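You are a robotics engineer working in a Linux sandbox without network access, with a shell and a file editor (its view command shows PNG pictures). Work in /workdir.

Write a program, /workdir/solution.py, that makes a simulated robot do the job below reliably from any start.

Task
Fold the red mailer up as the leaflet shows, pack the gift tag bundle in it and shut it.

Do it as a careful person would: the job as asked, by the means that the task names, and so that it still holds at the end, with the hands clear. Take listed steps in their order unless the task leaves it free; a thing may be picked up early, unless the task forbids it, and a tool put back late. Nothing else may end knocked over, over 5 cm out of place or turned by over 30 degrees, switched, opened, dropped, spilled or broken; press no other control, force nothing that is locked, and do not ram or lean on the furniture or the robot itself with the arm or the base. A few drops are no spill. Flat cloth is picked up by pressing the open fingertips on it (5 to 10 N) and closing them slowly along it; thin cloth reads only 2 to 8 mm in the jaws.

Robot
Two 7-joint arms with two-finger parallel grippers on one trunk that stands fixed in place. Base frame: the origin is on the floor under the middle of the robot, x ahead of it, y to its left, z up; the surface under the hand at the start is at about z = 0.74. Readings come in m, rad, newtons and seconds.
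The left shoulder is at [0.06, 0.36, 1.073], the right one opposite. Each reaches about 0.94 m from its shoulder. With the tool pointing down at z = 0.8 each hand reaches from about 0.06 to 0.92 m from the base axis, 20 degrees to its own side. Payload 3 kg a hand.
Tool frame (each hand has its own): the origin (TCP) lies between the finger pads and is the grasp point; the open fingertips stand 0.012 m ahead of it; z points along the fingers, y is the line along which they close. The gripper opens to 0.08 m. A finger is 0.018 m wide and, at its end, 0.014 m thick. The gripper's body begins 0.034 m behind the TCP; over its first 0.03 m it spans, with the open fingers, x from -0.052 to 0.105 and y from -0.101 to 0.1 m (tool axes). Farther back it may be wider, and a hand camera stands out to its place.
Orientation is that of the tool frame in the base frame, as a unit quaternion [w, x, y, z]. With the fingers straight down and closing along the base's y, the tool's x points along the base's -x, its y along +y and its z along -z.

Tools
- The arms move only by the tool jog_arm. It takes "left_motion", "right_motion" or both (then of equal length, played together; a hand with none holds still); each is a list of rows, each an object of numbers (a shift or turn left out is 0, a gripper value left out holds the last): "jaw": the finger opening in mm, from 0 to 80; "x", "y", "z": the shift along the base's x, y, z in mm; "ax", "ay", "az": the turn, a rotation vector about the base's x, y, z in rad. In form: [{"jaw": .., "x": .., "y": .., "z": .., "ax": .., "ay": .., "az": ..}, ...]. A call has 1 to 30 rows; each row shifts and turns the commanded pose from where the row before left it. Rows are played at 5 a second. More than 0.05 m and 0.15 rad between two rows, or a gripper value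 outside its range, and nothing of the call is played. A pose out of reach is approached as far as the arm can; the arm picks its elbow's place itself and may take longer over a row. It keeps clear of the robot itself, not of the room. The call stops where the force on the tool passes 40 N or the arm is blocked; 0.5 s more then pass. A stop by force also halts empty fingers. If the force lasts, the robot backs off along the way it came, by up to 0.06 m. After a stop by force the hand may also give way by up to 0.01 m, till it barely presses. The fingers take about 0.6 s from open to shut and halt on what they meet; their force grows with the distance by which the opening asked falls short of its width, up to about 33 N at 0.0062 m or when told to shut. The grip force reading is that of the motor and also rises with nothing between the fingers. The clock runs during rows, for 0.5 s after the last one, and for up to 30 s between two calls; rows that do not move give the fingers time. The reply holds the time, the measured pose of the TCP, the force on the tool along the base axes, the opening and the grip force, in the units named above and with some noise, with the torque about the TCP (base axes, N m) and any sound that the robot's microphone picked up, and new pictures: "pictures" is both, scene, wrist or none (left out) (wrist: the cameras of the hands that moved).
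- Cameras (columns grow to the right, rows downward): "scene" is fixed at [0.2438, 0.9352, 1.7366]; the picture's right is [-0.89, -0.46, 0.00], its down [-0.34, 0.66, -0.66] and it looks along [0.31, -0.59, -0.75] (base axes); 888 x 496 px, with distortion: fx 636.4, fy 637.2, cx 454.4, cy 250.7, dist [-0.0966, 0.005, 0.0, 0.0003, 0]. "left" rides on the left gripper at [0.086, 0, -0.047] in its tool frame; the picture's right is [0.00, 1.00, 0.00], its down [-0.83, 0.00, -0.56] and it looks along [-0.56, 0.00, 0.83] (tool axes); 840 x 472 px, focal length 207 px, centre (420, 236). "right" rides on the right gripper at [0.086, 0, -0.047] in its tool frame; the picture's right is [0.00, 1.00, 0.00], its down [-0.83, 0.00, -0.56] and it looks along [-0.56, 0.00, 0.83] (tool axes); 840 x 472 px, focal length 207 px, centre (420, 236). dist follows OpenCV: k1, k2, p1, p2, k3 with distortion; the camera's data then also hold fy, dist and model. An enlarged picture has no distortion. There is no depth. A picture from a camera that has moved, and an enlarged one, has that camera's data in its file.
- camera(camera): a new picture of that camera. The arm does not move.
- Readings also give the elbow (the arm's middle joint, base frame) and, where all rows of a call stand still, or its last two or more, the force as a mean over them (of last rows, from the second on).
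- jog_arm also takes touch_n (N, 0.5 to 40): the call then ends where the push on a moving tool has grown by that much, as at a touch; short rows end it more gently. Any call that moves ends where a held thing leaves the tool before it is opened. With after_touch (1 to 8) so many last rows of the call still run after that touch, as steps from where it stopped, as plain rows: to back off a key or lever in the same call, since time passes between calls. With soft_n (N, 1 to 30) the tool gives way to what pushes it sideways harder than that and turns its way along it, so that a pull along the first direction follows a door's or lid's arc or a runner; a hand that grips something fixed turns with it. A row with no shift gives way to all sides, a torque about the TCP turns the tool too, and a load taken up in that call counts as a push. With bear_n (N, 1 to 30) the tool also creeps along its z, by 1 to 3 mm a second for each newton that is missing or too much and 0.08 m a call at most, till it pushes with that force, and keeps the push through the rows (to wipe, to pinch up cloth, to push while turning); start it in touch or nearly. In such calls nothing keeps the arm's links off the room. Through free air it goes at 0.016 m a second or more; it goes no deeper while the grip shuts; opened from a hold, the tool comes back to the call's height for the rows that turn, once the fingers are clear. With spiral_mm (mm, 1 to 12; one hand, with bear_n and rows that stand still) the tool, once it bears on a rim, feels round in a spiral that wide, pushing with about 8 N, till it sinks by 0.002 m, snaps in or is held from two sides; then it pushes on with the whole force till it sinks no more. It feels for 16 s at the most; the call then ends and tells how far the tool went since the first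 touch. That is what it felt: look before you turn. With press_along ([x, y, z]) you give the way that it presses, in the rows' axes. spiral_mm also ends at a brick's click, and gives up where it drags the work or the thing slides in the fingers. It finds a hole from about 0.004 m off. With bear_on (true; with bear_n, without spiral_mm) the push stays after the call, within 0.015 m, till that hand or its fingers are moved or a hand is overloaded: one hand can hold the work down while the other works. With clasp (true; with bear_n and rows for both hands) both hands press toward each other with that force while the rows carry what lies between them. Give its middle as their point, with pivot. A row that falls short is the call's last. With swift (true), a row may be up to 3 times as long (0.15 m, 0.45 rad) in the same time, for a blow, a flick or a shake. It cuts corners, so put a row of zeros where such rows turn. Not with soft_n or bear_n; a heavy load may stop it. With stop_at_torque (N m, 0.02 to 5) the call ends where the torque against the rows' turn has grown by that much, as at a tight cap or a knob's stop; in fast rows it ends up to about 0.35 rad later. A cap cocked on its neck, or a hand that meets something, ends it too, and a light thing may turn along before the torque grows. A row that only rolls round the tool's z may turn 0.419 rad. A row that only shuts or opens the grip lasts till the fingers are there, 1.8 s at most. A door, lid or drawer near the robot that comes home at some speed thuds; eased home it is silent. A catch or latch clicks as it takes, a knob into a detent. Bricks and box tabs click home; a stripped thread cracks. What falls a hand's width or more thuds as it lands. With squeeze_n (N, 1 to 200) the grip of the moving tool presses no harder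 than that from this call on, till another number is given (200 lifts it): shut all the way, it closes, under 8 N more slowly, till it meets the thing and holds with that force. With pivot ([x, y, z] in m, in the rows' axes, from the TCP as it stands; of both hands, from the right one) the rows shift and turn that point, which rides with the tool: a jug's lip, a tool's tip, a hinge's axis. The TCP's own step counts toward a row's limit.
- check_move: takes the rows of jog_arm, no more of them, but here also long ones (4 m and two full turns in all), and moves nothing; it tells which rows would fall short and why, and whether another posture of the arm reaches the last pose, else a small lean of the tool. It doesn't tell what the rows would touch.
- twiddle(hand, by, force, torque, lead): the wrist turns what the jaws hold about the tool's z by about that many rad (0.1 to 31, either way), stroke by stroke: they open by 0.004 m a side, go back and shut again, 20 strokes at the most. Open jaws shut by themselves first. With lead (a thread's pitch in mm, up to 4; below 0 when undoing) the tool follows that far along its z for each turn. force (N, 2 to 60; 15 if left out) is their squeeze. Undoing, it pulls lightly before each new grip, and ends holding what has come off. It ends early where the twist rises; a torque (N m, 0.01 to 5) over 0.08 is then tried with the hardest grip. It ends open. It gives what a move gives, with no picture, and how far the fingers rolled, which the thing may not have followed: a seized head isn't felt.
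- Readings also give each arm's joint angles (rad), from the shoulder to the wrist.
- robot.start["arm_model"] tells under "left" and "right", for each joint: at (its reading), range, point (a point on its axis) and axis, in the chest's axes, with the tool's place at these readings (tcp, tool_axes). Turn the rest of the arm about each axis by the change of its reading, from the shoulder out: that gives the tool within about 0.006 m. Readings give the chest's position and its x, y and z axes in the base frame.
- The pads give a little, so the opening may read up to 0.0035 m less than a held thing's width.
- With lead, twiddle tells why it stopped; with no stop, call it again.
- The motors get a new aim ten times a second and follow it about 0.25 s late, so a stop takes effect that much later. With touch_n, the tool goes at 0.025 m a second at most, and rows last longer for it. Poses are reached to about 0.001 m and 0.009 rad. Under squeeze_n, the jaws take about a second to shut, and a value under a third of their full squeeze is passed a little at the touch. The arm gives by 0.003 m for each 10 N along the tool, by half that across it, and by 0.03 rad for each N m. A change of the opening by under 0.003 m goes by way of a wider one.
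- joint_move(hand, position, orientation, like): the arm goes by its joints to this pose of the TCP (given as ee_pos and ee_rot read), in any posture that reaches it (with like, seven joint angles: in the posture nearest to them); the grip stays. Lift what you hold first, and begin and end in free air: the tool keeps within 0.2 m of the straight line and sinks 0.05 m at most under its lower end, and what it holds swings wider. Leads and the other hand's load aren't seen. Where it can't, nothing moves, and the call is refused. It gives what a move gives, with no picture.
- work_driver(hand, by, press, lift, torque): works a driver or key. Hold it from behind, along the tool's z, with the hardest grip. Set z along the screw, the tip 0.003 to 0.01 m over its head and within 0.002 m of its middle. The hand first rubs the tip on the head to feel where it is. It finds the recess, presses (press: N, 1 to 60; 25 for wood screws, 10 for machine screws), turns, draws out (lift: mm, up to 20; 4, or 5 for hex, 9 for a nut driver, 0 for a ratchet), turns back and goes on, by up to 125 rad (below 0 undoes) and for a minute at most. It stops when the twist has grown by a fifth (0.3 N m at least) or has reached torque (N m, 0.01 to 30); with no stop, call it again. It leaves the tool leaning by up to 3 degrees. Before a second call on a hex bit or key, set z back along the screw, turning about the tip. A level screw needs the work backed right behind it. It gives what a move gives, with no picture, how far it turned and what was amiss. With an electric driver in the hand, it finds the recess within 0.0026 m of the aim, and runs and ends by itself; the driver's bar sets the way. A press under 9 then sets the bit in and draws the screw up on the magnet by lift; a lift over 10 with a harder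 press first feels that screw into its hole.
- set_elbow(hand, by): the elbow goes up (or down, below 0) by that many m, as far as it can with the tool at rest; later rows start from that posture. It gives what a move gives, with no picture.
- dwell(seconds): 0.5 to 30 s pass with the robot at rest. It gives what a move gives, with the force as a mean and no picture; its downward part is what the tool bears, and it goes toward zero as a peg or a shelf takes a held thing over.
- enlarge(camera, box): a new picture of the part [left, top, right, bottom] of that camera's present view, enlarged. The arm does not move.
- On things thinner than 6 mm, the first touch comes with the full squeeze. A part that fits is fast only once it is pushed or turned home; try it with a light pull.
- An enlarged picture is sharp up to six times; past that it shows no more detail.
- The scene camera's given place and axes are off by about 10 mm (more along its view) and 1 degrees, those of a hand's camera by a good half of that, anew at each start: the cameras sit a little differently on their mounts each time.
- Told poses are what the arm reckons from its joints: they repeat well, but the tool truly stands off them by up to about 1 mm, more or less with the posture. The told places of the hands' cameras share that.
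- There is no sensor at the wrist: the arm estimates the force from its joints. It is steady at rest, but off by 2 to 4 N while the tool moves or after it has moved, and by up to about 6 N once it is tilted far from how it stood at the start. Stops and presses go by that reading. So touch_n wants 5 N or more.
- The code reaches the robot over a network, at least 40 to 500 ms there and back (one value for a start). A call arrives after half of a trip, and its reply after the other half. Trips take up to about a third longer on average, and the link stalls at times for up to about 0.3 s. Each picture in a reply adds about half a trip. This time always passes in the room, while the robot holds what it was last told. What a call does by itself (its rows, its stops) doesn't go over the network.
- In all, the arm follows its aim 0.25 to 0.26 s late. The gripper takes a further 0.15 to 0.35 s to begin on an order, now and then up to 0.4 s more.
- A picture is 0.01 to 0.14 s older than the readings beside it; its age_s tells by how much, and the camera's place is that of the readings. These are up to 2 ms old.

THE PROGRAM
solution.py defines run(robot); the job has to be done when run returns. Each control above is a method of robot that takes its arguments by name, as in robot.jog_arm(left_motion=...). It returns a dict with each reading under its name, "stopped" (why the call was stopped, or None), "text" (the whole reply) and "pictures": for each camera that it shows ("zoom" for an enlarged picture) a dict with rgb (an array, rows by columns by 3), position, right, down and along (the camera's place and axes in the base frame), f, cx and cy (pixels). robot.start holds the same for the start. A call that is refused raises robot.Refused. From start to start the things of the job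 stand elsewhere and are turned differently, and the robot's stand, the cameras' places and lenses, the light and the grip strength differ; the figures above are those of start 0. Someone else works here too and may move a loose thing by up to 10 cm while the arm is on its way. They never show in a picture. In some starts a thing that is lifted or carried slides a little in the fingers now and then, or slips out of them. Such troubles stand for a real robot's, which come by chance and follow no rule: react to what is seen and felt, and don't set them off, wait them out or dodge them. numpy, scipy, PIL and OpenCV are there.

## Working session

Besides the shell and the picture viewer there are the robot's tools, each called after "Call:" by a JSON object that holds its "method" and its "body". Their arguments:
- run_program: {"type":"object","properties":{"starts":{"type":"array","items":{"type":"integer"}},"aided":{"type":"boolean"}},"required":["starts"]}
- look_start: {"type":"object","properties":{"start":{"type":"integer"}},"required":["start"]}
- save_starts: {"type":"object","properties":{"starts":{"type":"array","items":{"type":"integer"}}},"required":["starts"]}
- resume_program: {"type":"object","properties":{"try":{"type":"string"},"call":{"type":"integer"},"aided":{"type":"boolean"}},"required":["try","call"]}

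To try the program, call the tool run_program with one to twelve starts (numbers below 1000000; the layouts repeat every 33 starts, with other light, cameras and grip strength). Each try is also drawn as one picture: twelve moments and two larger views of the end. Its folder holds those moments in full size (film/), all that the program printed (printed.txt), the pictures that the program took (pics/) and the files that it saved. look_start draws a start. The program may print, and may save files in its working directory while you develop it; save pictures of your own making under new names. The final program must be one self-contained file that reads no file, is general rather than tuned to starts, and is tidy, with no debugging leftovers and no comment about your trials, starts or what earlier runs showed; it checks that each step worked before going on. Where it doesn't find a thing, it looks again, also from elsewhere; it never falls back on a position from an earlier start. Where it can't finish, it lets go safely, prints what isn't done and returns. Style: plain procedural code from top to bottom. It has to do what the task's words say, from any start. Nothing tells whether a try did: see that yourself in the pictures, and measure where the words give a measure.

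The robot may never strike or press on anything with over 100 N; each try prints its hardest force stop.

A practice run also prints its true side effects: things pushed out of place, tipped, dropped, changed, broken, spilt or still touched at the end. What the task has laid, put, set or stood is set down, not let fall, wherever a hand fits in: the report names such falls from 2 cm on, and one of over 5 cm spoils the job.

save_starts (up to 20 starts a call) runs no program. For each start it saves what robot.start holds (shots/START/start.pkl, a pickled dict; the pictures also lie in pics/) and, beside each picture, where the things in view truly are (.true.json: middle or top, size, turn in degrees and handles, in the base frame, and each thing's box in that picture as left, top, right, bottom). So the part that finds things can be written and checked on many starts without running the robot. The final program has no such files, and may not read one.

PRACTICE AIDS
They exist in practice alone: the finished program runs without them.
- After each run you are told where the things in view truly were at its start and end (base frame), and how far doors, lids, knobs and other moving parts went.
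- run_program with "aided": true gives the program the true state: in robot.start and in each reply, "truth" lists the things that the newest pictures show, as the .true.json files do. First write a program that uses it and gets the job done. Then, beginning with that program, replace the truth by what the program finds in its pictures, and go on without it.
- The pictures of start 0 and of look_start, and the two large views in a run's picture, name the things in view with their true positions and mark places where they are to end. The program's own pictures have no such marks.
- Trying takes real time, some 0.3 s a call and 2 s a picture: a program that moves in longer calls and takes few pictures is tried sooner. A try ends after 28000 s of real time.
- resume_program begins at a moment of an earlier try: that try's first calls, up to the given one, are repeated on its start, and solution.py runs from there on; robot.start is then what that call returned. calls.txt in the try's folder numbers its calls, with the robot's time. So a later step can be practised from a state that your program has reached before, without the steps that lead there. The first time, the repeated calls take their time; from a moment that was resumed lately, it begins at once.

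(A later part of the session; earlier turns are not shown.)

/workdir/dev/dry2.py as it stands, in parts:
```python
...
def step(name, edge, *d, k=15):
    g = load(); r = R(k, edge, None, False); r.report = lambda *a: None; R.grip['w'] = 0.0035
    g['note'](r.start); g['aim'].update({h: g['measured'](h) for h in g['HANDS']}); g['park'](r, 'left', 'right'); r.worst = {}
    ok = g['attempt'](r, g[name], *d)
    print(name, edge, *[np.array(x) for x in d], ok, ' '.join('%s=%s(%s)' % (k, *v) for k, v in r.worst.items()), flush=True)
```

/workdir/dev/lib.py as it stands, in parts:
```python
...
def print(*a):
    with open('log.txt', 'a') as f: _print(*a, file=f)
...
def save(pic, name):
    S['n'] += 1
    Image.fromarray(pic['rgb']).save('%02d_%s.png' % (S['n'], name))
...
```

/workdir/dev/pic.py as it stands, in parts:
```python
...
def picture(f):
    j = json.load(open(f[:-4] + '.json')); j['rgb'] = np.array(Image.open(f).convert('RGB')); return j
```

```bash
cd /workdir && python - <<'E'
from PIL import Image, ImageDraw
items=[('096_start184',n) for n in (162,180,199,217,234,252)]
W,H=600,420
m=Image.new('RGB',(3*W,2*H))
for i,(r,n) in enumerate(items):
    im=Image.open(f'runs/{r}/pics/{n:03d}_right.png').convert('RGB').crop((230,30,610,296)).resize((W,H),Image.LANCZOS)
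    ImageDraw.Draw(im).text((3,3),f'{r} {n}',fill='yellow'); m.paste(im,(i%3*W,i//3*H))
m.save('/tmp/m2.png')
E
cat dev/aid.py; cat dev/obs_eval.py; cat dev/obs_set.py; cat dev/mount_of.py; cat dev/lib.py
```

```text
# ---------------------------------------------------------------- development aids
import builtins, sys, pickle, traceback
np.set_printoptions(precision=1, suppress=True, linewidth=200)
DEV = {'box': (600, 0, -90), 'th': {}, 'calls': 0, 'last': ''}
def log(*a):
    with open('log.txt', 'a') as f: builtins.print(*a, file=f)
def f1(v): return '[' + ' '.join('%.1f' % x for x in v) + ']'
def f0(v): return '[' + ' '.join('%.0f' % x for x in v) + ']'
def short(n): return ''.join(w[0] if w not in ('wing', 'wall') else w[:2] for w in n.split()[2:])
def truth(): return now.get('truth') or []
def angles(): return ' '.join(sorted('%s=%.0f' % (short(t['name']), t['now']) for t in truth() if 'now' in t and 'mailer' in t['name'] and abs(t['now']) > 0.9))
def say(tag):
    box = DEV['box']; B = turn('z', box[2]); c = place(box, (0, 0, 0))
    m = [t for t in truth() if t['name'] == 'red mailer']
    mm = (f0(B.T @ (np.array(m[0]['centre']) * 1000 - c)) + ' y%.0f t%.0f' % (wrap(m[0]['yaw'] - box[2]), m[0]['tilt'])) if m else ''
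    hs = ''
    for h in HANDS:
        p, R = measured(h); q = B.T @ (p + R @ np.array(TIP, float) - c)
        if q[2] < 200: hs += ' %s%s f%s' % (h[0].upper(), f1(q), f0(B.T @ np.array(now[h + '_wrist_force']))) + (' w%.1f' % (1000 * now[h + '_width']) if now[h + '_grip_force'] > 4 else '')
    log('%s #%d t=%.0f%s | %s %s' % (tag, DEV['calls'], now['t'], hs, angles(), mm))
class Counted:
    def __init__(s, robot): s._r = robot
    def __getattr__(s, n):
        f = getattr(s._r, n)
        if n not in ('jog_arm', 'camera', 'enlarge', 'dwell', 'check_move', 'joint_move', 'set_elbow'): return f
        def g(**k):
            DEV['calls'] += 1; r = f(**k); now.update(r)
            fr = sys._getframe(1)
            while fr.f_code.co_name in ('move', 'photograph', 'go'): fr = fr.f_back
            name = fr.f_code.co_name
            if n == 'jog_arm' and (r['stopped'] or name not in ('travel', 'let_go')): say('  %s:%d' % (name, fr.f_lineno - fr.f_code.co_firstlineno))
            with open('joints.txt', 'a') as fj: builtins.print(DEV['calls'], n, name, *(np.round(now[h + '_joint angles'], 2).tolist() for h in HANDS), file=fj)
            if r['stopped']: log('* STOPPED', r['stopped'][:90], *('[' + ' '.join('%.2f' % x for x in now[h + '_joint angles']) + ']' for h in HANDS))
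            for l in sorted(set(r['text'].split('\n'))):
                if l.startswith('heard') or 'short' in l: log('*  >', l[:200])
            return r
        return g
_observe, _attempt, _survey, _find, _fit, _run = observe, attempt, survey, find_bundle, fit_mailer, run
def fit_mailer(views, *a, **k):
    r = _fit(views, *a, **k); DEV['share'][r[0]] = r[2]; DEV['seen'] = truth(); return r
DEV['share'] = {}
def report(mailer, tag):
    DEV['box'] = p = mailer['pose']; m = [t for t in DEV['seen'] if t['name'] == 'red mailer']
    err = f1([*(turn('z', p[2]).T @ (np.array(m[0]['centre']) * 1000 - place(p, (0, 0, 0))))[:2], wrap(m[0]['yaw'] - p[2])]) if m else ''
    fo = ' '.join('%s=%.0f' % (n if isinstance(n, str) else ''.join(w[0] for w in n[0].split()) + '+-'[n[1] < 0], a) for n, a in mailer['folds'].items() if n not in mailer['fixed'])
    log('* %s #%d t=%.0f %s sh%.2f err%s %s | %s' % (tag, DEV['calls'], now['t'], f1(p), DEV['share'].get(p, 0), err, fo, angles()))
    DEV['mailer'] = mailer
    pickle.dump(dict(mailer=mailer, edge=DEV.get('edge'), mount=mount.copy(), bundle=DEV.get('bundle')), open('state_%d.pkl' % DEV['calls'], 'wb'))
def observe(robot, mailer, *o, **k):
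    _observe(robot, mailer, *o, **k); report(mailer, 'seen')
def survey(robot):
    mailer, DEV['edge'] = _survey(robot); report(mailer, 'survey edge %.1f mount %s' % (DEV['edge'], f1(mount))); return mailer, DEV['edge']
def find_bundle(*a):
    b = _find(*a); t = [t for t in truth() if t['name'] == 'gift tag bundle']
    if b is not None: DEV['bundle'] = b
    log('* bundle #%d' % DEV['calls'], None if b is None else f1(b), ('true ' + f0([*np.array(t[0]['centre']) * 1000, wrap(2 * t[0]['yaw']) / 2])) if t else ''); return b
def attempt(robot, step, *d):
    ok = _attempt(robot, step, *d)
    if not ok: log('* BLOCKED', step.__name__)
    if step.__name__ == STOP_AFTER or (not ok and STOP_ON_BLOCK): DEV['halt'] = True
    return ok
_until = until
def until(*a):
    for _ in _until(*a):
        if DEV.get('halt'): raise Unfinished('dev halt')
        yield
def run(robot):
    robot = Counted(robot)
    if not STATE: return _run(robot)
    DEV['calls'] = FROM; note(robot.start); aim.update({h: measured(h) for h in HANDS})
    st = pickle.loads(STATE); mount[:] = st['mount']; mailer, edge = st['mailer'], st['edge']; DEV.update(box=mailer['pose'], edge=edge, bundle=st['bundle'])
    try:
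        if ('outer', 1) not in mailer['fixed']: fold_up(robot, mailer, edge)
        if ('wing', 1) not in mailer['fixed']: pack(robot, mailer, edge, st['bundle'])
        shut(robot, mailer, edge); print('done')
    except (Unfinished, Blocked) as e: print('not done', e)
def begin(robot, call, box):
    robot = Counted(robot); DEV.update(calls=call, box=box); note(robot.start); aim.update({h: measured(h) for h in HANDS}); return robot
def true_box():
    m = [t for t in truth() if t['name'] == 'red mailer'][0]; return (m['centre'][0] * 1000, m['centre'][1] * 1000, m['yaw'])
import sys, json, pickle, runpy, numpy as np
from PIL import Image
S = runpy.run_path('dev/solution_061.py'); g = S['fit_mailer'].__globals__
def view(f):
    j = json.load(open(f[:-4] + '.json')); j['rgb'] = np.array(Image.open(f).convert('RGB')); return g['make_view'](j)
OPT = {'A': ([{'back': 85, 'lid': -8}], {'flap': 3}), 'B': ([{'back': 85, 'lid': -8, 'flap': 3}], {}), 'C': ([{'back': 85, 'lid': -14}, {'back': 87, 'lid': -3}], {'flap': 3}),
       'E': ([{'back': 86, 'lid': l} for l in (-17, -7, 3)], {'flap': 3}), 'D': ([{'back': 85}], {'flap': 3, 'lid': -8})}
obs = [o for o in pickle.load(open('dev/obs_set.pkl', 'rb')) if o['prev']['mailer']['folds'].get('back', 0) > 68 and o['st']['mailer']['folds']['lid'] < 60]
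for key in sys.argv[1:]:
    starts, fix = OPT[key]; res = []
    for o in obs:
        g['mount'][:] = o['st']['mount']; v = [view(o['pics'][0])]; m = o['st']['mailer']; pose = m['pose']; fits = []
        for s in starts:
            fixed = {**m['fixed'], **fix}; folds = {**m['folds'], **s, **fixed}
            rough = g['search_mailer'](v[0], folds, np.array(pose[:2]), pose[2] + 2.5 + np.arange(-18, 19, 6))
            fit = g['fit_mailer'](v, rough, folds, [n for n in folds if n not in fixed]); fits.append((g['mismatch'](v[0], *fit[:2]), *fit))
        _, p, f, sh = min(fits, key=lambda x: x[0]); t = o['true']
        d = np.hypot(p[0] - t[0], p[1] - t[1]); res.append((d, abs(g['wrap'](p[2] - t[2])), sh))
        if d > 3.5 or sh < 0.68: print(key, o['run'][5:], o['call'], 'd %.1f yaw %.1f sh %.2f' % res[-1], {k: round(f[k]) for k in ('back', 'lid', 'flap')}, flush=True)
    r = np.array(res); print('==', key, len(r), 'err mean %.2f max %.1f; yaw max %.1f; share mean %.3f min %.2f' % (r[:, 0].mean(), r[:, 0].max(), r[:, 1].max(), r[:, 2].mean(), r[:, 2].min()), flush=True)
"""Collect (pictures, previous state, result, truth) of every observation of the aided runs."""
import re, glob, pickle, numpy as np
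out = []
def rot(d): d = np.radians(d); return np.array([[np.cos(d), -np.sin(d)], [np.sin(d), np.cos(d)]])
for d in sorted(glob.glob('runs/059*') + glob.glob('runs/060*')):
    cams = [int(l.split()[0]) for l in open(d + '/calls.txt') if l.split()[-1] == 'camera']
    pics = [f for f in sorted(glob.glob(d + '/pics/*_right.png')) if '/000_' not in f]
    assert len(cams) == len(pics), d
    prev = None; last = 0
    for l in open(d + '/log.txt'):
        m = re.match(r'\* (seen|survey.*?|bundle) #(\d+)', l)
        if not m: continue
        n = int(m[2])
        if m[1] != 'bundle':
            st = pickle.load(open('%s/state_%d.pkl' % (d, n), 'rb'))
            e = re.search(r'err\[(.*?)\]', l)
            if m[1] == 'seen' and e:
                e = np.array(e[1].split(), float); p = st['mailer']['pose']
                true = (*(np.array(p[:2]) + rot(p[2]) @ e[:2]), p[2] + e[2])
                out.append(dict(run=d, call=n, pics=[f for c, f in zip(cams, pics) if last < c <= n], prev=prev, st=st, true=true, line=l.strip()))
            prev = st
        last = n
pickle.dump(out, open('dev/obs_set.pkl', 'wb')); print(len(out), np.bincount([len(o['pics']) for o in out]))
for o in out:
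    if len(o['pics']) > 1 and o['st']['mailer']['folds'].get('lid', 0) < 60: print(o['run'], len(o['pics']), o['line'][:170])
import sys, glob, runpy; sys.path.insert(0, '/workdir/dev')
from pic import picture
import numpy as np
S = {}; exec(''.join(open(f).read() for f in sorted(glob.glob('/workdir/src/*.py'))), S)
d = '/workdir/runs/' + sys.argv[1]
pics = [f for f in sorted(glob.glob(d + '/pics/*_right.png')) if not f.endswith('000_right.png')][:4]
views = [S['make_view'](picture(f)) for f in pics]
pose = S['search_mailer'](views[0], {}, np.array((660, 0)), range(-180, 180, 6))
pose, _, share = S['fit_mailer'](views, pose, {}, calibrate=True)
print(pose, share, S['find_table_edge'](views[2]), np.round(S['mount'], 3).tolist())
import numpy as np, time, json, pickle
from PIL import Image
from scipy.spatial.transform import Rotation as Rot
np.set_printoptions(precision=2, suppress=True, linewidth=200)
S = {}
_print = print
def print(*a):
    with open('log.txt', 'a') as f: _print(*a, file=f)
def q2R(q): return Rot.from_quat([q[1], q[2], q[3], q[0]]).as_matrix()
def R2q(R):
    q = Rot.from_matrix(R).as_quat(); return [q[3], q[0], q[1], q[2]]
def unit(v):
    v = np.array(v, float); return v / np.linalg.norm(v)
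def rot(axis, deg): return Rot.from_rotvec(unit(axis) * np.radians(deg)).as_matrix()
def tool(z, x):
    z = unit(z); x = np.array(x, float); x = unit(x - z * (x @ z))
    return np.column_stack([x, np.cross(z, x), z])
def note(r):
    if 'left_ee_pos' in r: S['r'] = r
    if r.get('truth'):
        tr = r['truth']
        S['truth'] = tr
        for t in (tr['things'] if isinstance(tr, dict) else tr): S.setdefault('th', {})[t['name']] = t
    return r
def init(robot):
    S['robot'] = robot; note(robot.start); S['n'] = 0
    S['cmd'] = {h: meas(h) for h in ('left', 'right')}
def meas(h):
    r = S['r']; return np.array(r[h + '_ee_pos']) * 1000, q2R(r[h + '_ee_rot'])
def force(h): return np.array(S['r'][h + '_wrist_force'])
def save(pic, name):
    S['n'] += 1
    Image.fromarray(pic['rgb']).save('%02d_%s.png' % (S['n'], name))
def project(pic, P):
    d = np.atleast_2d(P) / 1000 - pic['position']
    x = d @ pic['right'] / (d @ pic['along']); y = d @ pic['down'] / (d @ pic['along'])
    if pic.get('dist') is not None:
        k1, k2, p1, p2, k3 = pic['dist']; r2 = x * x + y * y; g = 1 + k1 * r2 + k2 * r2 * r2
        x, y = x * g + 2 * p1 * x * y + p2 * (r2 + 2 * x * x), y * g + p1 * (r2 + 2 * y * y) + 2 * p2 * x * y
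    return np.column_stack([pic['cx'] + pic['f'] * x, pic['cy'] + pic.get('fy', pic['f']) * y])
def rows_for(p0, R0, p1, R1, n, jaw=None):
    d = (p1 - p0) / n; a = Rot.from_matrix(R1 @ R0.T).as_rotvec() / n
    row = dict(x=d[0], y=d[1], z=d[2], ax=a[0], ay=a[1], az=a[2])
    if jaw is not None: row['jaw'] = jaw
    return [{k: float(v) for k, v in row.items()} for _ in range(n)]
def go(left=None, right=None, step=30, turn=0.12, **kw):
    """left/right: lists of (pos mm, R, jaw) waypoints of equal length, base frame."""
    ways = {h: w for h, w in (('left', left), ('right', right)) if w}
    rows = {h: [] for h in ways}; at = {h: S['cmd'][h] for h in ways}
    for i in range(len(next(iter(ways.values())))):
        n = 1
        for h, w in ways.items():
            n = max(n, np.linalg.norm(w[i][0] - at[h][0]) / step, Rot.from_matrix(w[i][1] @ at[h][1].T).magnitude() / turn)
        n = int(np.ceil(n - 1e-6))
        for h, w in ways.items():
            rows[h] += rows_for(*at[h], np.array(w[i][0], float), w[i][1], n, w[i][2] if len(w[i]) > 2 else None)
            at[h] = (np.array(w[i][0], float), w[i][1])
    N = len(next(iter(rows.values())))
    for k in range(0, N, 30):
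        r = note(S['robot'].jog_arm(**{h + '_motion': rows[h][k:k + 30] for h in ways}, **kw))
        if r['stopped']:
            print('STOPPED', r['stopped'])
            for h in ways: S['cmd'][h] = meas(h)
            return r
    for h in ways:
        S['cmd'][h] = at[h]
        if np.linalg.norm(meas(h)[0] - at[h][0]) > 12 or Rot.from_matrix(meas(h)[1] @ at[h][1].T).magnitude() > 0.08:
            print('SHORT', h, meas(h)[0] - at[h][0], r['text']); raise SystemExit
    return r
def box_frame():
    th = S['th']; m = th['red mailer']
    return np.array([m['centre'][0] * 1000, m['centre'][1] * 1000, 740.]), rot([0, 0, 1], m['yaw'])
def angles():
    tr = S['truth']; tr = tr['things'] if isinstance(tr, dict) else tr
    return ' '.join('%s=%.0f' % (''.join(w[0] if w != 'wing' and w != 'wall' else w[:2] for w in t['name'].split()[2:]), t['now']) for t in tr if 'now' in t)
MODEL = {'': (0, 0), 'back wall:pivot': (0, 53.5), 'front wall:pivot': (0, -53.5), 'left outer wall:pivot': (-85.85, 0), 'right outer wall:pivot': (85.85, 0)}
def set_frame(c, yaw):
    S['c'] = np.array([c[0], c[1], 740.]); S['B'] = rot([0, 0, 1], yaw)
def frame_from_truth():
    tr = S['truth']; th = {t['name']: t for t in tr}
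    A, Bp = [], []
    for k, p in MODEL.items():
        n = ('red mailer ' + k.split(':')[0]).strip()
        if n in th: A.append(p); Bp.append(np.array(th[n]['pivot' if k else 'centre'][:2]) * 1000)
    if len(A) < 3: print('frame: too few', len(A)); return
    A = np.array(A, float); Bp = np.array(Bp); a0 = A - A.mean(0); b0 = Bp - Bp.mean(0)
    a = np.degrees(np.arctan2((a0[:, 0] * b0[:, 1] - a0[:, 1] * b0[:, 0]).sum(), (a0 * b0).sum()))
    set_frame(Bp.mean(0) - rot([0, 0, 1], a)[:2, :2] @ A.mean(0), a)
    print('frame', S['c'], round(a, 2))
def W(tip, R, jaw=None, off=(0, 0, 12)):
    """waypoint: tool point `off` at box point `tip`, orientation R in box axes"""
    Rw = S['B'] @ R
    p = S['c'] + S['B'] @ np.array(tip, float) - Rw @ np.array(off, float)
    return (p, Rw, jaw)
def where(h, off=(0, 0, 12)):
    p, R = meas(h); return S['B'].T @ (p + R @ np.array(off, float) - S['c'])
def fbox(h): return S['B'].T @ force(h)
def ori(cam_az, lean=0, roll=0):
    """fingers down, camera side toward cam_az (deg in box plane); lean>0 tips the wrist away from the camera; roll about tool x"""
    R = tool([0, 0, -1], [1, 0, 0])
    return rot([0, 0, 1], cam_az) @ rot([0, 1, 0], -lean) @ rot([1, 0, 0], roll) @ R
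def look(name=None, cam='scene', at=(0, 0, 20), half=70):
    robot = S['robot']
    if cam == 'scene': pic = S.setdefault('scenepic', robot.start['pictures'].get('scene') or robot.camera(camera='scene')['pictures']['scene'])
    else:
        p, R = meas(cam); pic = dict(position=(p + R @ np.array([86, 0, -47.])) / 1000, right=R[:, 1], down=R @ unit([-0.8275, 0, -0.5615]), along=R @ unit([-0.5615, 0, 0.8275]), f=206.8, cx=420, cy=236)
    c = project(pic, S['c'] + S['B'] @ np.array(at, float))[0]
    w, h = (888, 496) if cam == 'scene' else (840, 472)
    hw = half * 16 / 9; cx = np.clip(c[0], hw, w - hw); cy = np.clip(c[1], half, h - half)
    r = note(robot.enlarge(camera=cam, box=[int(cx - hw), int(cy - half), int(cx + hw), int(cy + half)]))
    if name: save(r['pictures']['zoom'], name)
    return r
def f1(v): return '[' + ' '.join('%.1f' % x for x in v) + ']'
def say(tag, only=None):
    a = angles()
    if only: a = ' '.join(x for x in a.split() if x.split('=')[0] in only.split())
    else: a = ' '.join(sorted(x for x in a.split() if abs(float(x.split('=')[1])) > 0.5))
    m = [t for t in S['truth'] if t['name'] == 'red mailer']
    mm = (f1(S['B'].T @ (np.array(m[0]['centre']) * 1000 - S['c'])) + ' y%.0f t%.0f' % (m[0]['yaw'], m[0]['tilt'])) if m else ''
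    print(tag, 't=%.0f' % S['r']['t'], 'L', f1(where('left')), f1(fbox('left')), 'R', f1(where('right')), f1(fbox('right')), '|', a, mm)
    for l in S['r']['text'].split('\n'):
        if 'sound' in l or 'click' in l or 'heard' in l: print('   ', l)
def ang(n): return [t['now'] for t in S['truth'] if t['name'] == 'red mailer ' + n][0]
def raw(h, rows, **kw):
    """rows: box-frame shifts"""
    out = []
    for d in rows:
        w = S['B'] @ np.array(d, float); out.append(dict(x=float(w[0]), y=float(w[1]), z=float(w[2])))
    if 'press_along' in kw: kw['press_along'] = [float(x) for x in S['B'] @ unit(kw['press_along'])]
    r = note(S['robot'].jog_arm(**{h + '_motion': out}, **kw))
    if r['stopped']: print('STOPPED', r['stopped'])
    S['cmd'][h] = (meas(h)[0], S['cmd'][h][1])
    return r
```

View /tmp/m2.png

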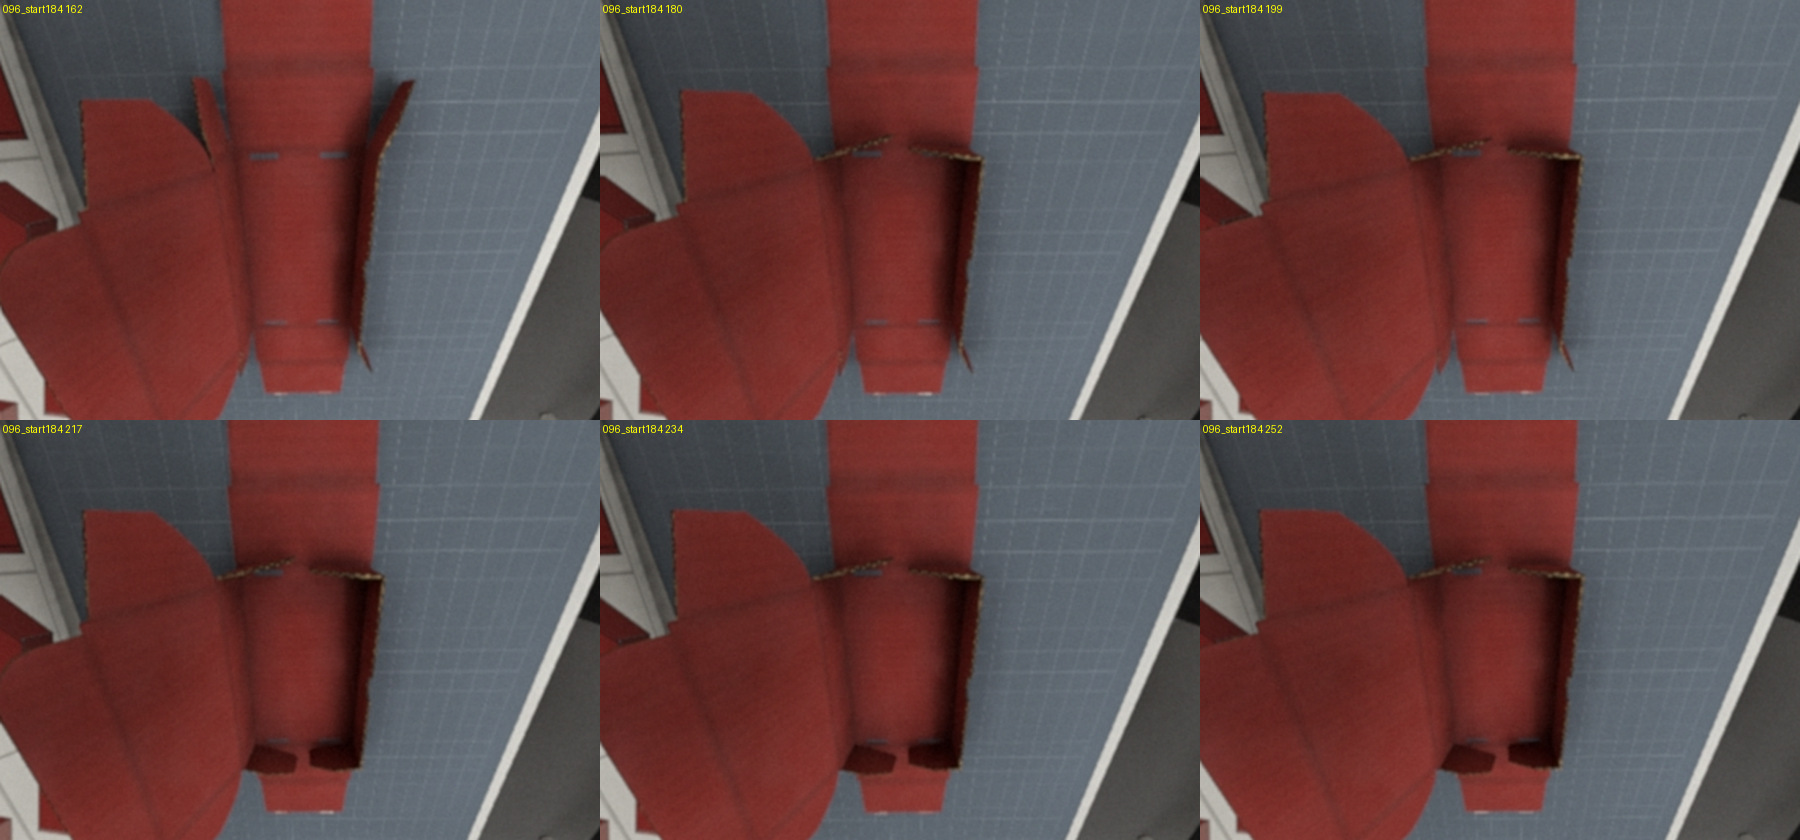

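```bash
cd /workdir && cat dev/pic.py; nproc; cat > dev/ear_replay.py <<'E'
"""Replay the observations of an unaided run up to the ears and print every hypothesis."""
import sys, glob, itertools; sys.path.insert(0, '/workdir/dev')
from pic import picture
import numpy as np
S = {}; exec(open('/workdir/dev/solution_092.py').read(), S)
d = '/workdir/runs/' + sys.argv[1]
pics = iter([f for f in sorted(glob.glob(d + '/pics/*_right.png')) if not f.endswith('000_right.png')])
def look(*a):
    f = next(pics); print('pic', f[-13:]); return S['make_view'](picture(f))
def attempt(robot, step, *a):
    print('STEP', step.__name__, a[1:] if step.__name__ == 'fold_ears' else '')
    if step.__name__ == 'move_bundle': next(pics)
    if step.__name__ == 'close_side': raise SystemExit
    return True
_fit = S['fit_mailer']
def fit(views, pose, folds, loose=(), **k):
    r = _fit(views, pose, folds, loose, **k)
    nm = lambda n: n if isinstance(n, str) else n[0][0] + '+-'[n[1] < 0]
    print('   mis %5.0f sh %.2f' % (S['mismatch'](views[0], *r[:2]), r[2]), np.round(r[0], 1), ' '.join('%s %.0f>%.0f' % (nm(n), folds[n], r[1][n]) for n in loose))
    return r
S.update(look=look, attempt=attempt, park=lambda *a: None, fit_mailer=fit)
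m, edge = S['survey'](None); S['clear_bundle'](None, m, edge); S['observe'](None, m)
try: S['fold_up'](None, m, edge)
except S['Unfinished'] as e: print(e)
E
time python dev/ear_replay.py 096_start184 | tail -95
```

```text
import glob, json, numpy as np
from PIL import Image
def pic_of(run, call, first=0):
    d = 'runs/' + run
    cams = [int(l.split()[0]) for l in open(d + '/joints.txt') if l.split()[1] == 'camera']
    pics = [f for f in sorted(glob.glob(d + '/pics/*_right.png'))][-len(cams):]
    return pics[cams.index(call)]
def picture(f):
    j = json.load(open(f[:-4] + '.json')); j['rgb'] = np.array(Image.open(f).convert('RGB')); return j
2
pic 074_right.png
   mis  7963 sh 0.98 [444.8 139.3 -88.2] 
STEP slide_blank 
pic 093_right.png
   mis  7337 sh 0.98 [447.2 136.8 -87.7] 
STEP raise_front_wall 
pic 112_right.png
   mis  7243 sh 0.88 [447.4 137.6 -87.7] front 80>89
   mis  7242 sh 0.88 [447.4 137.7 -87.7] front 40>89
   mis 10977 sh 0.71 [447.4 137.6 -87.7] 
STEP carry 
pic 126_right.png
   mis  2057 sh 0.89 [493.9 228.8  23.8] front 89>88
STEP raise_back_wall 
pic 149_right.png
   mis  2726 sh 0.76 [497. 222.  25.] front 88>80 back 85>91 lid -15>-20 flap 0>3
   mis  2563 sh 0.74 [497.  222.1  25. ] front 88>-48 back 63>91 lid -12>-21 flap 0>5
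   mis 10704 sh 0.37 [521.4 230.2  25. ] front 88>84 back 40>81 lid 0>-42 flap 0>-57
   mis 13210 sh 0.17 [547.9 336.3 132.5] front 88>88
STEP carry 
pic 162_right.png
   mis 15912 sh 0.72 [640.5  15.2 -90.1] front -48>-64 back 86>85 lid -17>-19
   mis 20174 sh 0.44 [653.8   4.3 -85.5] front -48>-50 back 86>109 lid -7>-73
   mis 48960 sh 0.21 [ 758.6 -127.    -0.9] front -48>-48 back 86>89 lid 3>-10
STEP fold_ears (1,)
pic 180_right.png
   mis 14417 sh 0.79 [638.4  15.4 -90. ] front -64>-63 back 86>85 lid -17>-19 f+ 70>70 b+ 70>69
   mis 14418 sh 0.79 [638.4  15.5 -90. ] front -64>-63 back 86>85 lid -7>-19 f+ 70>70 b+ 70>74
   mis 45209 sh 0.18 [ 758.3 -123.7   -2.6] front -64>-69 back 86>75 lid 3>6 f+ 70>70 b+ 70>70
   mis 15065 sh 0.72 [638.3  15.3 -90. ] front -64>-63 back 86>84 lid -17>-18 f+ 70>70
   mis 14270 sh 0.66 [638.4  15.5 -90. ] front -64>-63 back 86>98 lid -7>-46 f+ 70>70
   mis 49071 sh 0.16 [ 758.4 -123.6   -2.6] front -64>-65 back 86>82 lid 3>1 f+ 70>70
   mis 14736 sh 0.76 [638.4  15.5 -90. ] front -64>-63 back 86>85 lid -17>-19 b+ 70>72
   mis 14776 sh 0.59 [638.4  14.8 -90. ] front -64>-63 back 86>97 lid -7>-60 b+ 70>70
   mis 44994 sh 0.20 [ 758.3 -124.7   -2.3] front -64>-64 back 86>74 lid 3>6 b+ 70>70
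   mis 15368 sh 0.67 [638.4  15.3 -90. ] front -64>-63 back 86>84 lid -17>-19
   mis 15368 sh 0.68 [638.4  15.3 -90. ] front -64>-63 back 86>84 lid -7>-18
   mis 49068 sh 0.16 [ 758.4 -123.6   -2.6] front -64>-65 back 86>82 lid 3>1
STEP fold_ears (1,)
pic 199_right.png
   mis 13901 sh 0.79 [636.5  15.8 -89.9] front -63>-64 back 86>82 lid -17>-22 f+ 70>70 b+ 70>74
   mis 44825 sh 0.20 [ 760.2 -123.4   -2.8] front -63>-63 back 86>74 lid -7>6 f+ 70>70 b+ 70>70
   mis 44014 sh 0.19 [ 760.3 -123.4   -2.7] front -63>-64 back 86>75 lid 3>3 f+ 70>70 b+ 70>70
   mis 14631 sh 0.73 [636.4  15.6 -89.9] front -63>-64 back 86>81 lid -17>-20 f+ 70>70
   mis 47010 sh 0.21 [ 760.3 -123.2   -2.6] front -63>-63 back 86>103 lid -7>-34 f+ 70>70
   mis 53358 sh 0.19 [ 760.3 -123.3   -2.7] front -63>-63 back 86>86 lid 3>3 f+ 70>70
   mis 13901 sh 0.79 [636.5  15.8 -89.9] front -63>-64 back 86>82 lid -17>-22 f+ 70>70 b+ 70>74
   mis 44825 sh 0.20 [ 760.2 -123.4   -2.8] front -63>-63 back 86>74 lid -7>6 f+ 70>70 b+ 70>70
   mis 44014 sh 0.19 [ 760.3 -123.4   -2.7] front -63>-64 back 86>75 lid 3>3 f+ 70>70 b+ 70>70
   mis 14631 sh 0.73 [636.4  15.6 -89.9] front -63>-64 back 86>81 lid -17>-20 f+ 70>70
   mis 47010 sh 0.21 [ 760.3 -123.2   -2.6] front -63>-63 back 86>103 lid -7>-34 f+ 70>70
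   mis 53358 sh 0.19 [ 760.3 -123.3   -2.7] front -63>-63 back 86>86 lid 3>3 f+ 70>70
STEP fold_ears (-1,)
pic 217_right.png
   mis 15005 sh 0.69 [634.5  15.5 -90. ] front -64>-64 back 86>85 lid -17>-19 f+ 70>70 b+ 74>75 f- 70>70 b- 70>73
   mis 15034 sh 0.69 [634.5  15.4 -90. ] front -64>-64 back 86>85 lid -7>-19 f+ 70>70 b+ 74>75 f- 70>70 b- 70>73
   mis 45790 sh 0.21 [ 759.9 -127.2   -1.4] front -64>-64 back 86>73 lid 3>6 f+ 70>70 b+ 74>74 f- 70>70 b- 70>70
   mis 15107 sh 0.66 [634.5  15.4 -90. ] front -64>-64 back 86>85 lid -17>-19 f+ 70>70 b+ 74>75 f- 70>70
   mis 15125 sh 0.67 [634.5  15.4 -90. ] front -64>-64 back 86>85 lid -7>-19 f+ 70>70 b+ 74>75 f- 70>70
   mis 53633 sh 0.18 [ 760.3 -124.1   -2.6] front -64>-64 back 86>86 lid 3>3 f+ 70>70 b+ 74>74 f- 70>70
   mis 14645 sh 0.80 [634.5  15.4 -90. ] front -64>-64 back 86>85 lid -17>-19 f+ 70>70 b+ 74>75 b- 70>73
   mis 14645 sh 0.81 [634.5  15.5 -90. ] front -64>-64 back 86>85 lid -7>-19 f+ 70>70 b+ 74>75 b- 70>73
   mis 49325 sh 0.15 [ 760.2 -123.4   -3. ] front -64>-64 back 86>297 lid 3>7 f+ 70>70 b+ 74>74 b- 70>70
   mis 14736 sh 0.78 [634.5  15.5 -90. ] front -64>-64 back 86>85 lid -17>-19 f+ 70>70 b+ 74>75
   mis 14738 sh 0.78 [634.5  15.5 -90. ] front -64>-64 back 86>85 lid -7>-19 f+ 70>70 b+ 74>75
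   mis 46049 sh 0.18 [ 760.2 -122.9   -2.9] front -64>-64 back 86>75 lid 3>6 f+ 70>70 b+ 74>74
STEP fold_ears (-1,)
pic 234_right.png
   mis 14427 sh 0.73 [633.6  15.6 -90.1] front -64>-64 back 86>83 lid -17>-20 f+ 70>70 b+ 75>78 b- 70>73 f- 70>70
   mis 14416 sh 0.73 [633.6  15.6 -90.1] front -64>-64 back 86>83 lid -7>-20 f+ 70>70 b+ 75>76 b- 70>73 f- 70>70
   mis 55996 sh 0.17 [ 760.5 -127.    -4. ] front -64>-64 back 86>94 lid 3>-1 f+ 70>70 b+ 75>75 b- 70>70 f- 70>70
   mis 14456 sh 0.72 [633.6  15.6 -90.1] front -64>-64 back 86>83 lid -17>-20 f+ 70>70 b+ 75>78 b- 73>76 f- 70>70
   mis 14456 sh 0.72 [633.6  15.6 -90.1] front -64>-64 back 86>83 lid -7>-21 f+ 70>70 b+ 75>78 b- 73>76 f- 70>70
   mis 54121 sh 0.14 [ 760.5 -127.7   -4.2] front -64>-64 back 86>93 lid 3>4 f+ 70>70 b+ 75>75 b- 73>73 f- 70>70
   mis 14073 sh 0.84 [633.6  15.6 -90.1] front -64>-64 back 86>83 lid -17>-21 f+ 70>70 b+ 75>78 b- 70>73
   mis 14054 sh 0.84 [633.6  15.6 -90.1] front -64>-64 back 86>83 lid -7>-21 f+ 70>70 b+ 75>78 b- 70>73
   mis 52737 sh 0.20 [ 760.7 -123.    -2.8] front -64>-64 back 86>73 lid 3>23 f+ 70>70 b+ 75>75 b- 70>70
   mis 14080 sh 0.85 [633.6  15.6 -90.1] front -64>-64 back 86>83 lid -17>-20 f+ 70>70 b+ 75>78 b- 73>76
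   mis 14054 sh 0.83 [633.6  15.6 -90.1] front -64>-64 back 86>83 lid -7>-21 f+ 70>70 b+ 75>78 b- 73>76
   mis 52884 sh 0.20 [ 760.7 -123.    -2.8] front -64>-64 back 86>72 lid 3>25 f+ 70>70 b+ 75>75 b- 73>73
STEP fold_ears (-1,)
pic 252_right.png
   mis 14103 sh 0.73 [632.9  15.  -90.2] front -64>-64 back 86>81 lid -17>-22 f+ 70>70 b+ 78>80 b- 70>73 f- 70>70
   mis 14103 sh 0.73 [632.9  15.  -90.2] front -64>-64 back 86>81 lid -7>-22 f+ 70>70 b+ 78>80 b- 70>73 f- 70>70
   mis 46337 sh 0.17 [ 760.8 -123.4   -2.8] front -64>-64 back 86>75 lid 3>6 f+ 70>70 b+ 78>78 b- 70>70 f- 70>70
   mis 14103 sh 0.73 [632.9  15.  -90.2] front -64>-64 back 86>81 lid -17>-22 f+ 70>70 b+ 78>80 b- 73>76 f- 70>70
   mis 14121 sh 0.73 [632.9  15.  -90.2] front -64>-64 back 86>81 lid -7>-22 f+ 70>70 b+ 78>80 b- 73>72 f- 70>70
   mis 56664 sh 0.19 [ 760.7 -127.1   -4. ] front -64>-64 back 86>94 lid 3>-1 f+ 70>70 b+ 78>78 b- 73>73 f- 70>70
   mis 13757 sh 0.83 [632.9  15.  -90.2] front -64>-64 back 86>81 lid -17>-22 f+ 70>70 b+ 78>80 b- 70>70
   mis 13735 sh 0.82 [632.9  15.  -90.2] front -64>-64 back 86>81 lid -7>-22 f+ 70>70 b+ 78>80 b- 70>72
   mis 46099 sh 0.17 [ 760.8 -123.4   -2.8] front -64>-64 back 86>75 lid 3>6 f+ 70>70 b+ 78>78 b- 70>70
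   mis 13754 sh 0.83 [632.9  15.  -90.2] front -64>-64 back 86>81 lid -17>-22 f+ 70>70 b+ 78>79 b- 73>76
   mis 13735 sh 0.82 [632.9  15.  -90.2] front -64>-64 back 86>81 lid -7>-22 f+ 70>70 b+ 78>80 b- 73>76
   mis 46087 sh 0.17 [ 760.8 -123.4   -2.8] front -64>-64 back 86>75 lid 3>6 f+ 70>70 b+ 78>78 b- 73>73
the ears are not folded in
real	0m15.576s
user	0m15.315s
sys	0m0.332s
```

```bash
cd /workdir && cat > dev/chain.py <<'E'
"""chain.py solution tag run-prefixes: replay the looks from the front wall on, with the steps read from the call counts."""
import sys, glob, pickle; sys.path.insert(0, '/workdir/dev')
from pic import picture
import numpy as np, cv2
cv2.setNumThreads(1)
S = {}; exec(open(sys.argv[1]).read(), S)
def segments(d):
    segs, n = [], 0
    for l in open(d + '/calls.txt'):
        x = l.split()[3]
        if x == 'camera': segs.append(n); n = 0
        elif x == 'jog_arm': n += 1
    return segs
nm = lambda n: n if isinstance(n, str) else ''.join(w[0] for w in n[0].split()) + '+-'[n[1] < 0]
out = {}
for d in sorted(sum((glob.glob('/workdir/runs/%s*' % p) for p in sys.argv[3:]), [])):
    segs = segments(d); pics = [f for f in sorted(glob.glob(d + '/pics/*_right.png')) if not f.endswith('000_right.png')]
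    k = next((i for i in range(len(segs) - 5) if segs[i] == 12 and segs[i + 1] in (9, 10) and segs[i + 2] == 16 and segs[i + 3] in (9, 10) and segs[i + 4] == 14), None)
    if k is None: print(d[-12:], 'irregular', segs); continue
    views = [S['make_view'](picture(f)) for f in pics[:4]]
    S['mount'][:] = 0
    pose = S['search_mailer'](views[0], {}, np.array((660, 0)), range(-180, 180, 6))
    pose, _, _ = S['fit_mailer'](views, pose, {}, calibrate=True); edge = S['find_table_edge'](views[2])
    S['park'] = lambda *a: None
    m = dict(pose=S['station']('front', edge), folds={}, fixed={}); line = []
    def obs(i, *outcomes, **kw):
        used = []
        def look(*a):
            used.append(1); return S['make_view'](picture(pics[i + (len(used) - 1) % 2 * bool(kw)]))
        S['look'] = look
        try: S['observe'](None, m, *outcomes, **kw)
        except S['Unfinished']: line.append('LOST')
        out[d[-12:], i] = (m['pose'], dict(m['folds']))
        return '!' * (len(used) > 1 + bool(kw))
    f = lambda n: '%.0f' % m['folds'].get(n, 0)
    e = obs(k, {'front': 80}, {'front': 40}); line.append('F' + f('front') + e)
    m['pose'] = S['station']('back', edge); e = obs(k + 1); line.append(f('front') + e)
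    e = obs(k + 2, *({'back': b, 'lid': l, 'flap': 0} for b, l in ((85, -15), (63, -12), (40, 0)))); line.append('%s/B%s,%s' % (f('front'), f('back'), f('lid')) + e)
    m['fixed']['flap'] = 3; m['pose'] = S['station']('sides', edge); e = obs(k + 3); line.append('%s/%s,%s' % (f('front'), f('back'), f('lid')) + e)
    n = next((j for j in range(k + 4, len(segs)) if segs[j] != 14), len(segs)) - k - 4
    for side, i in ((1, k + 4), (-1, k + 3 + n)):
        a, b = ('front ear', side), ('back ear', side)
        e = obs(i, {a: 70, b: 70}, {a: 70}, {b: 70}); ok = min(m['folds'].get(a, 0), m['folds'].get(b, 0)) > 45
        line.append('%s/%s,%s E%s,%s%s' % (f('front'), f('back'), f('lid'), f(a), f(b), '' if ok else ' MISSED') + e)
        m['folds'].update({x: 70 for x in (a, b) if m['folds'].get(x, 0) < 45})
    print(d[-12:], 'n%d' % n, ' | '.join(line), flush=True)
pickle.dump(out, open('/workdir/dev/chain_%s.pkl' % sys.argv[2], 'wb'))
E
(OMP_NUM_THREADS=1 python dev/chain.py dev/solution_092.py old1 092 093_start16 > /tmp/old1.txt 2>&1 &) ; OMP_NUM_THREADS=1 python dev/chain.py dev/solution_092.py old2 093_start17 096 > /tmp/old2.txt 2>&1; sleep 5; cat /tmp/old1.txt /tmp/old2.txt
```

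```text
092_start154 n2 F92 | 90 | 83/B90,-20 | 90/86,-19 | 91/83,-19 E70,72 | 90/84,-19 E70,73
092_start155 n2 F90 | 89 | 89/B86,-15 | 91/86,-18 | 91/83,-18 E70,77 | 92/83,-19 E70,73
092_start156 n2 F91 | 89 | 83/B88,-20 | 91/84,-19 | 90/82,-20 E71,72 | 91/84,-21 E70,72
092_start157 n2 F91 | 90 | 82/B90,-21 | 90/85,-17 | 91/83,-18 E70,82 | 90/84,-18 E70,70
092_start159 n2 F91 | 89 | 83/B90,-21 | 91/85,-20 | 91/83,-20 E70,67 | 91/83,-20 E71,72
092_start160 n2 F91 | 89 | 86/B89,-21 | 90/86,-21 | 90/84,-21 E71,71 | 91/83,-21 E71,73
092_start161 n2 F91 | 89 | 84/B87,-17 | 91/84,-20 | 91/83,-22 E71,73 | 91/84,-23 E70,73
092_start163 n2 F91 | 90 | 82/B89,-20 | 91/87,-21 | 91/85,-22 E71,70 | 91/85,-21 E70,72
092_start164 n2 F91 | 90 | 82/B90,-21 | 90/86,-20 | 90/82,-19 E70,72 | 91/84,-19 E71,72
092_start165 n2 F89 | 89 | 81/B90,-20 | 89/84,-19 | 89/85,-20 E71,71 | 90/85,-19 E71,73
092_start166 n3 F91 | 90 | 83/B89,-21 | 90/83,-18 | 91/83,-19 E71,73 | 91/79,-19 E70,77
092_start181 n2 F89 | 89 | 83/B89,-21 | 89/84,-19 | 90/81,-18 E54,63 | 90/83,-19 E70,69
093_start167 n2 F91 | 90 | 82/B90,-21 | 91/84,-19 | 91/83,-19 E70,80 | 91/84,-19 E71,73
093_start168 n2 F92 | 90 | 83/B88,-20 | 91/85,-19 | 91/84,-20 E71,71 | 90/82,-21 E70,70
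093_start169 n3 F91 | 89 | 83/B90,-21 | 90/86,-20 | 90/84,-19 E71,76 | 91/82,-20 E71,70
093_start170 n2 F90 | 90 | 82/B88,-20 | 91/84,-19 | 91/83,-20 E71,72 | 90/84,-20 E70,72
093_start171 n2 F90 | 89 | 83/B88,-18 | 90/84,-18 | 89/82,-19 E71,73 | 91/83,-18 E70,71
093_start172 n2 F91 | 90 | 84/B88,-21 | 91/85,-20 | 91/84,-21 E70,71 | 91/83,-21 E70,73
093_start173 n2 F90 | 90 | 90/B85,-18 | 91/83,-17 | 91/83,-19 E70,73 | 91/83,-19 E70,73
093_start174 n2 F91 | 90 | 83/B88,-20 | 91/85,-20 | 91/83,-21 E70,71 | 91/84,-20 E70,72
093_start175 n2 F91 | 90 | 87/B88,-21 | 91/86,-20 | 90/83,-20 E70,56 | 91/82,-19 E70,72
093_start176 n2 F89 | 89 | 82/B90,-21 | 89/84,-19 | 90/82,-19 E70,70 | 90/84,-20 E71,73
093_start177 n2 F90 | 89 | 80/B88,-18 | 90/83,-18 | 91/83,-19 E70,78 | 91/83,-21 E70,72
093_start178 n2 F92 | 90 | 83/B89,-19 | 90/85,-18 | 91/83,-19 E70,79 | 91/85,-19 E70,73
096_start179 n2 F92 | 90 | 83/B91,-21 | 90/86,-19 | 92/84,-19 E70,73 | 91/83,-19 E70,69
096_start180 n2 F92 | 90 | 87/B88,-20 | 90/86,-20 | 91/83,-20 E71,77 | 91/85,-20 E70,71
096_start182 n2 F91 | 89 | 82/B89,-20 | 91/84,-19 | 91/83,-20 E70,75 | 90/84,-21 E70,72
096_start183 n2 F91 | 90 | 89/B88,-21 | 91/86,-20 | 91/83,-21 E70,79 | 91/83,-20 E70,72
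096_start184 n5 F89 | 88 | 80/B91,-20 | 89/85,-19 | 90/85,-19 E70,72 | 90/81,-22 E70,73
096_start185 n2 F90 | 89 | 84/B88,-19 | 90/84,-21 | 91/83,-23 E71,72 | 91/83,-21 E70,73
096_start186 n2 F91 | 90 | 83/B89,-20 | 91/85,-20 | 91/84,-23 E71,76 | 92/84,-19 E70,71
096_start187 n2 F92 | 90 | 83/B90,-21 | 91/86,-21 | 91/84,-21 E71,77 | 92/84,-21 E71,70
096_start188 n2 F89 | 89 | 84/B89,-20 | 90/84,-18 | 90/82,-20 E71,72 | 90/83,-20 E70,72
096_start189 n2 F92 | 90 | 83/B88,-19 | 92/84,-18 | 92/83,-19 E71,69 | 92/84,-19 E69,73
096_start190 n2 F89 | 89 | 81/B89,-19 | 89/83,-19 | 90/84,-20 E70,72 | 90/83,-19 E70,73
096_start191 n2 F91 | 90 | 87/B87,-18 | 91/85,-19 | 91/81,-19 E71,80 | 90/83,-19 E70,72
```

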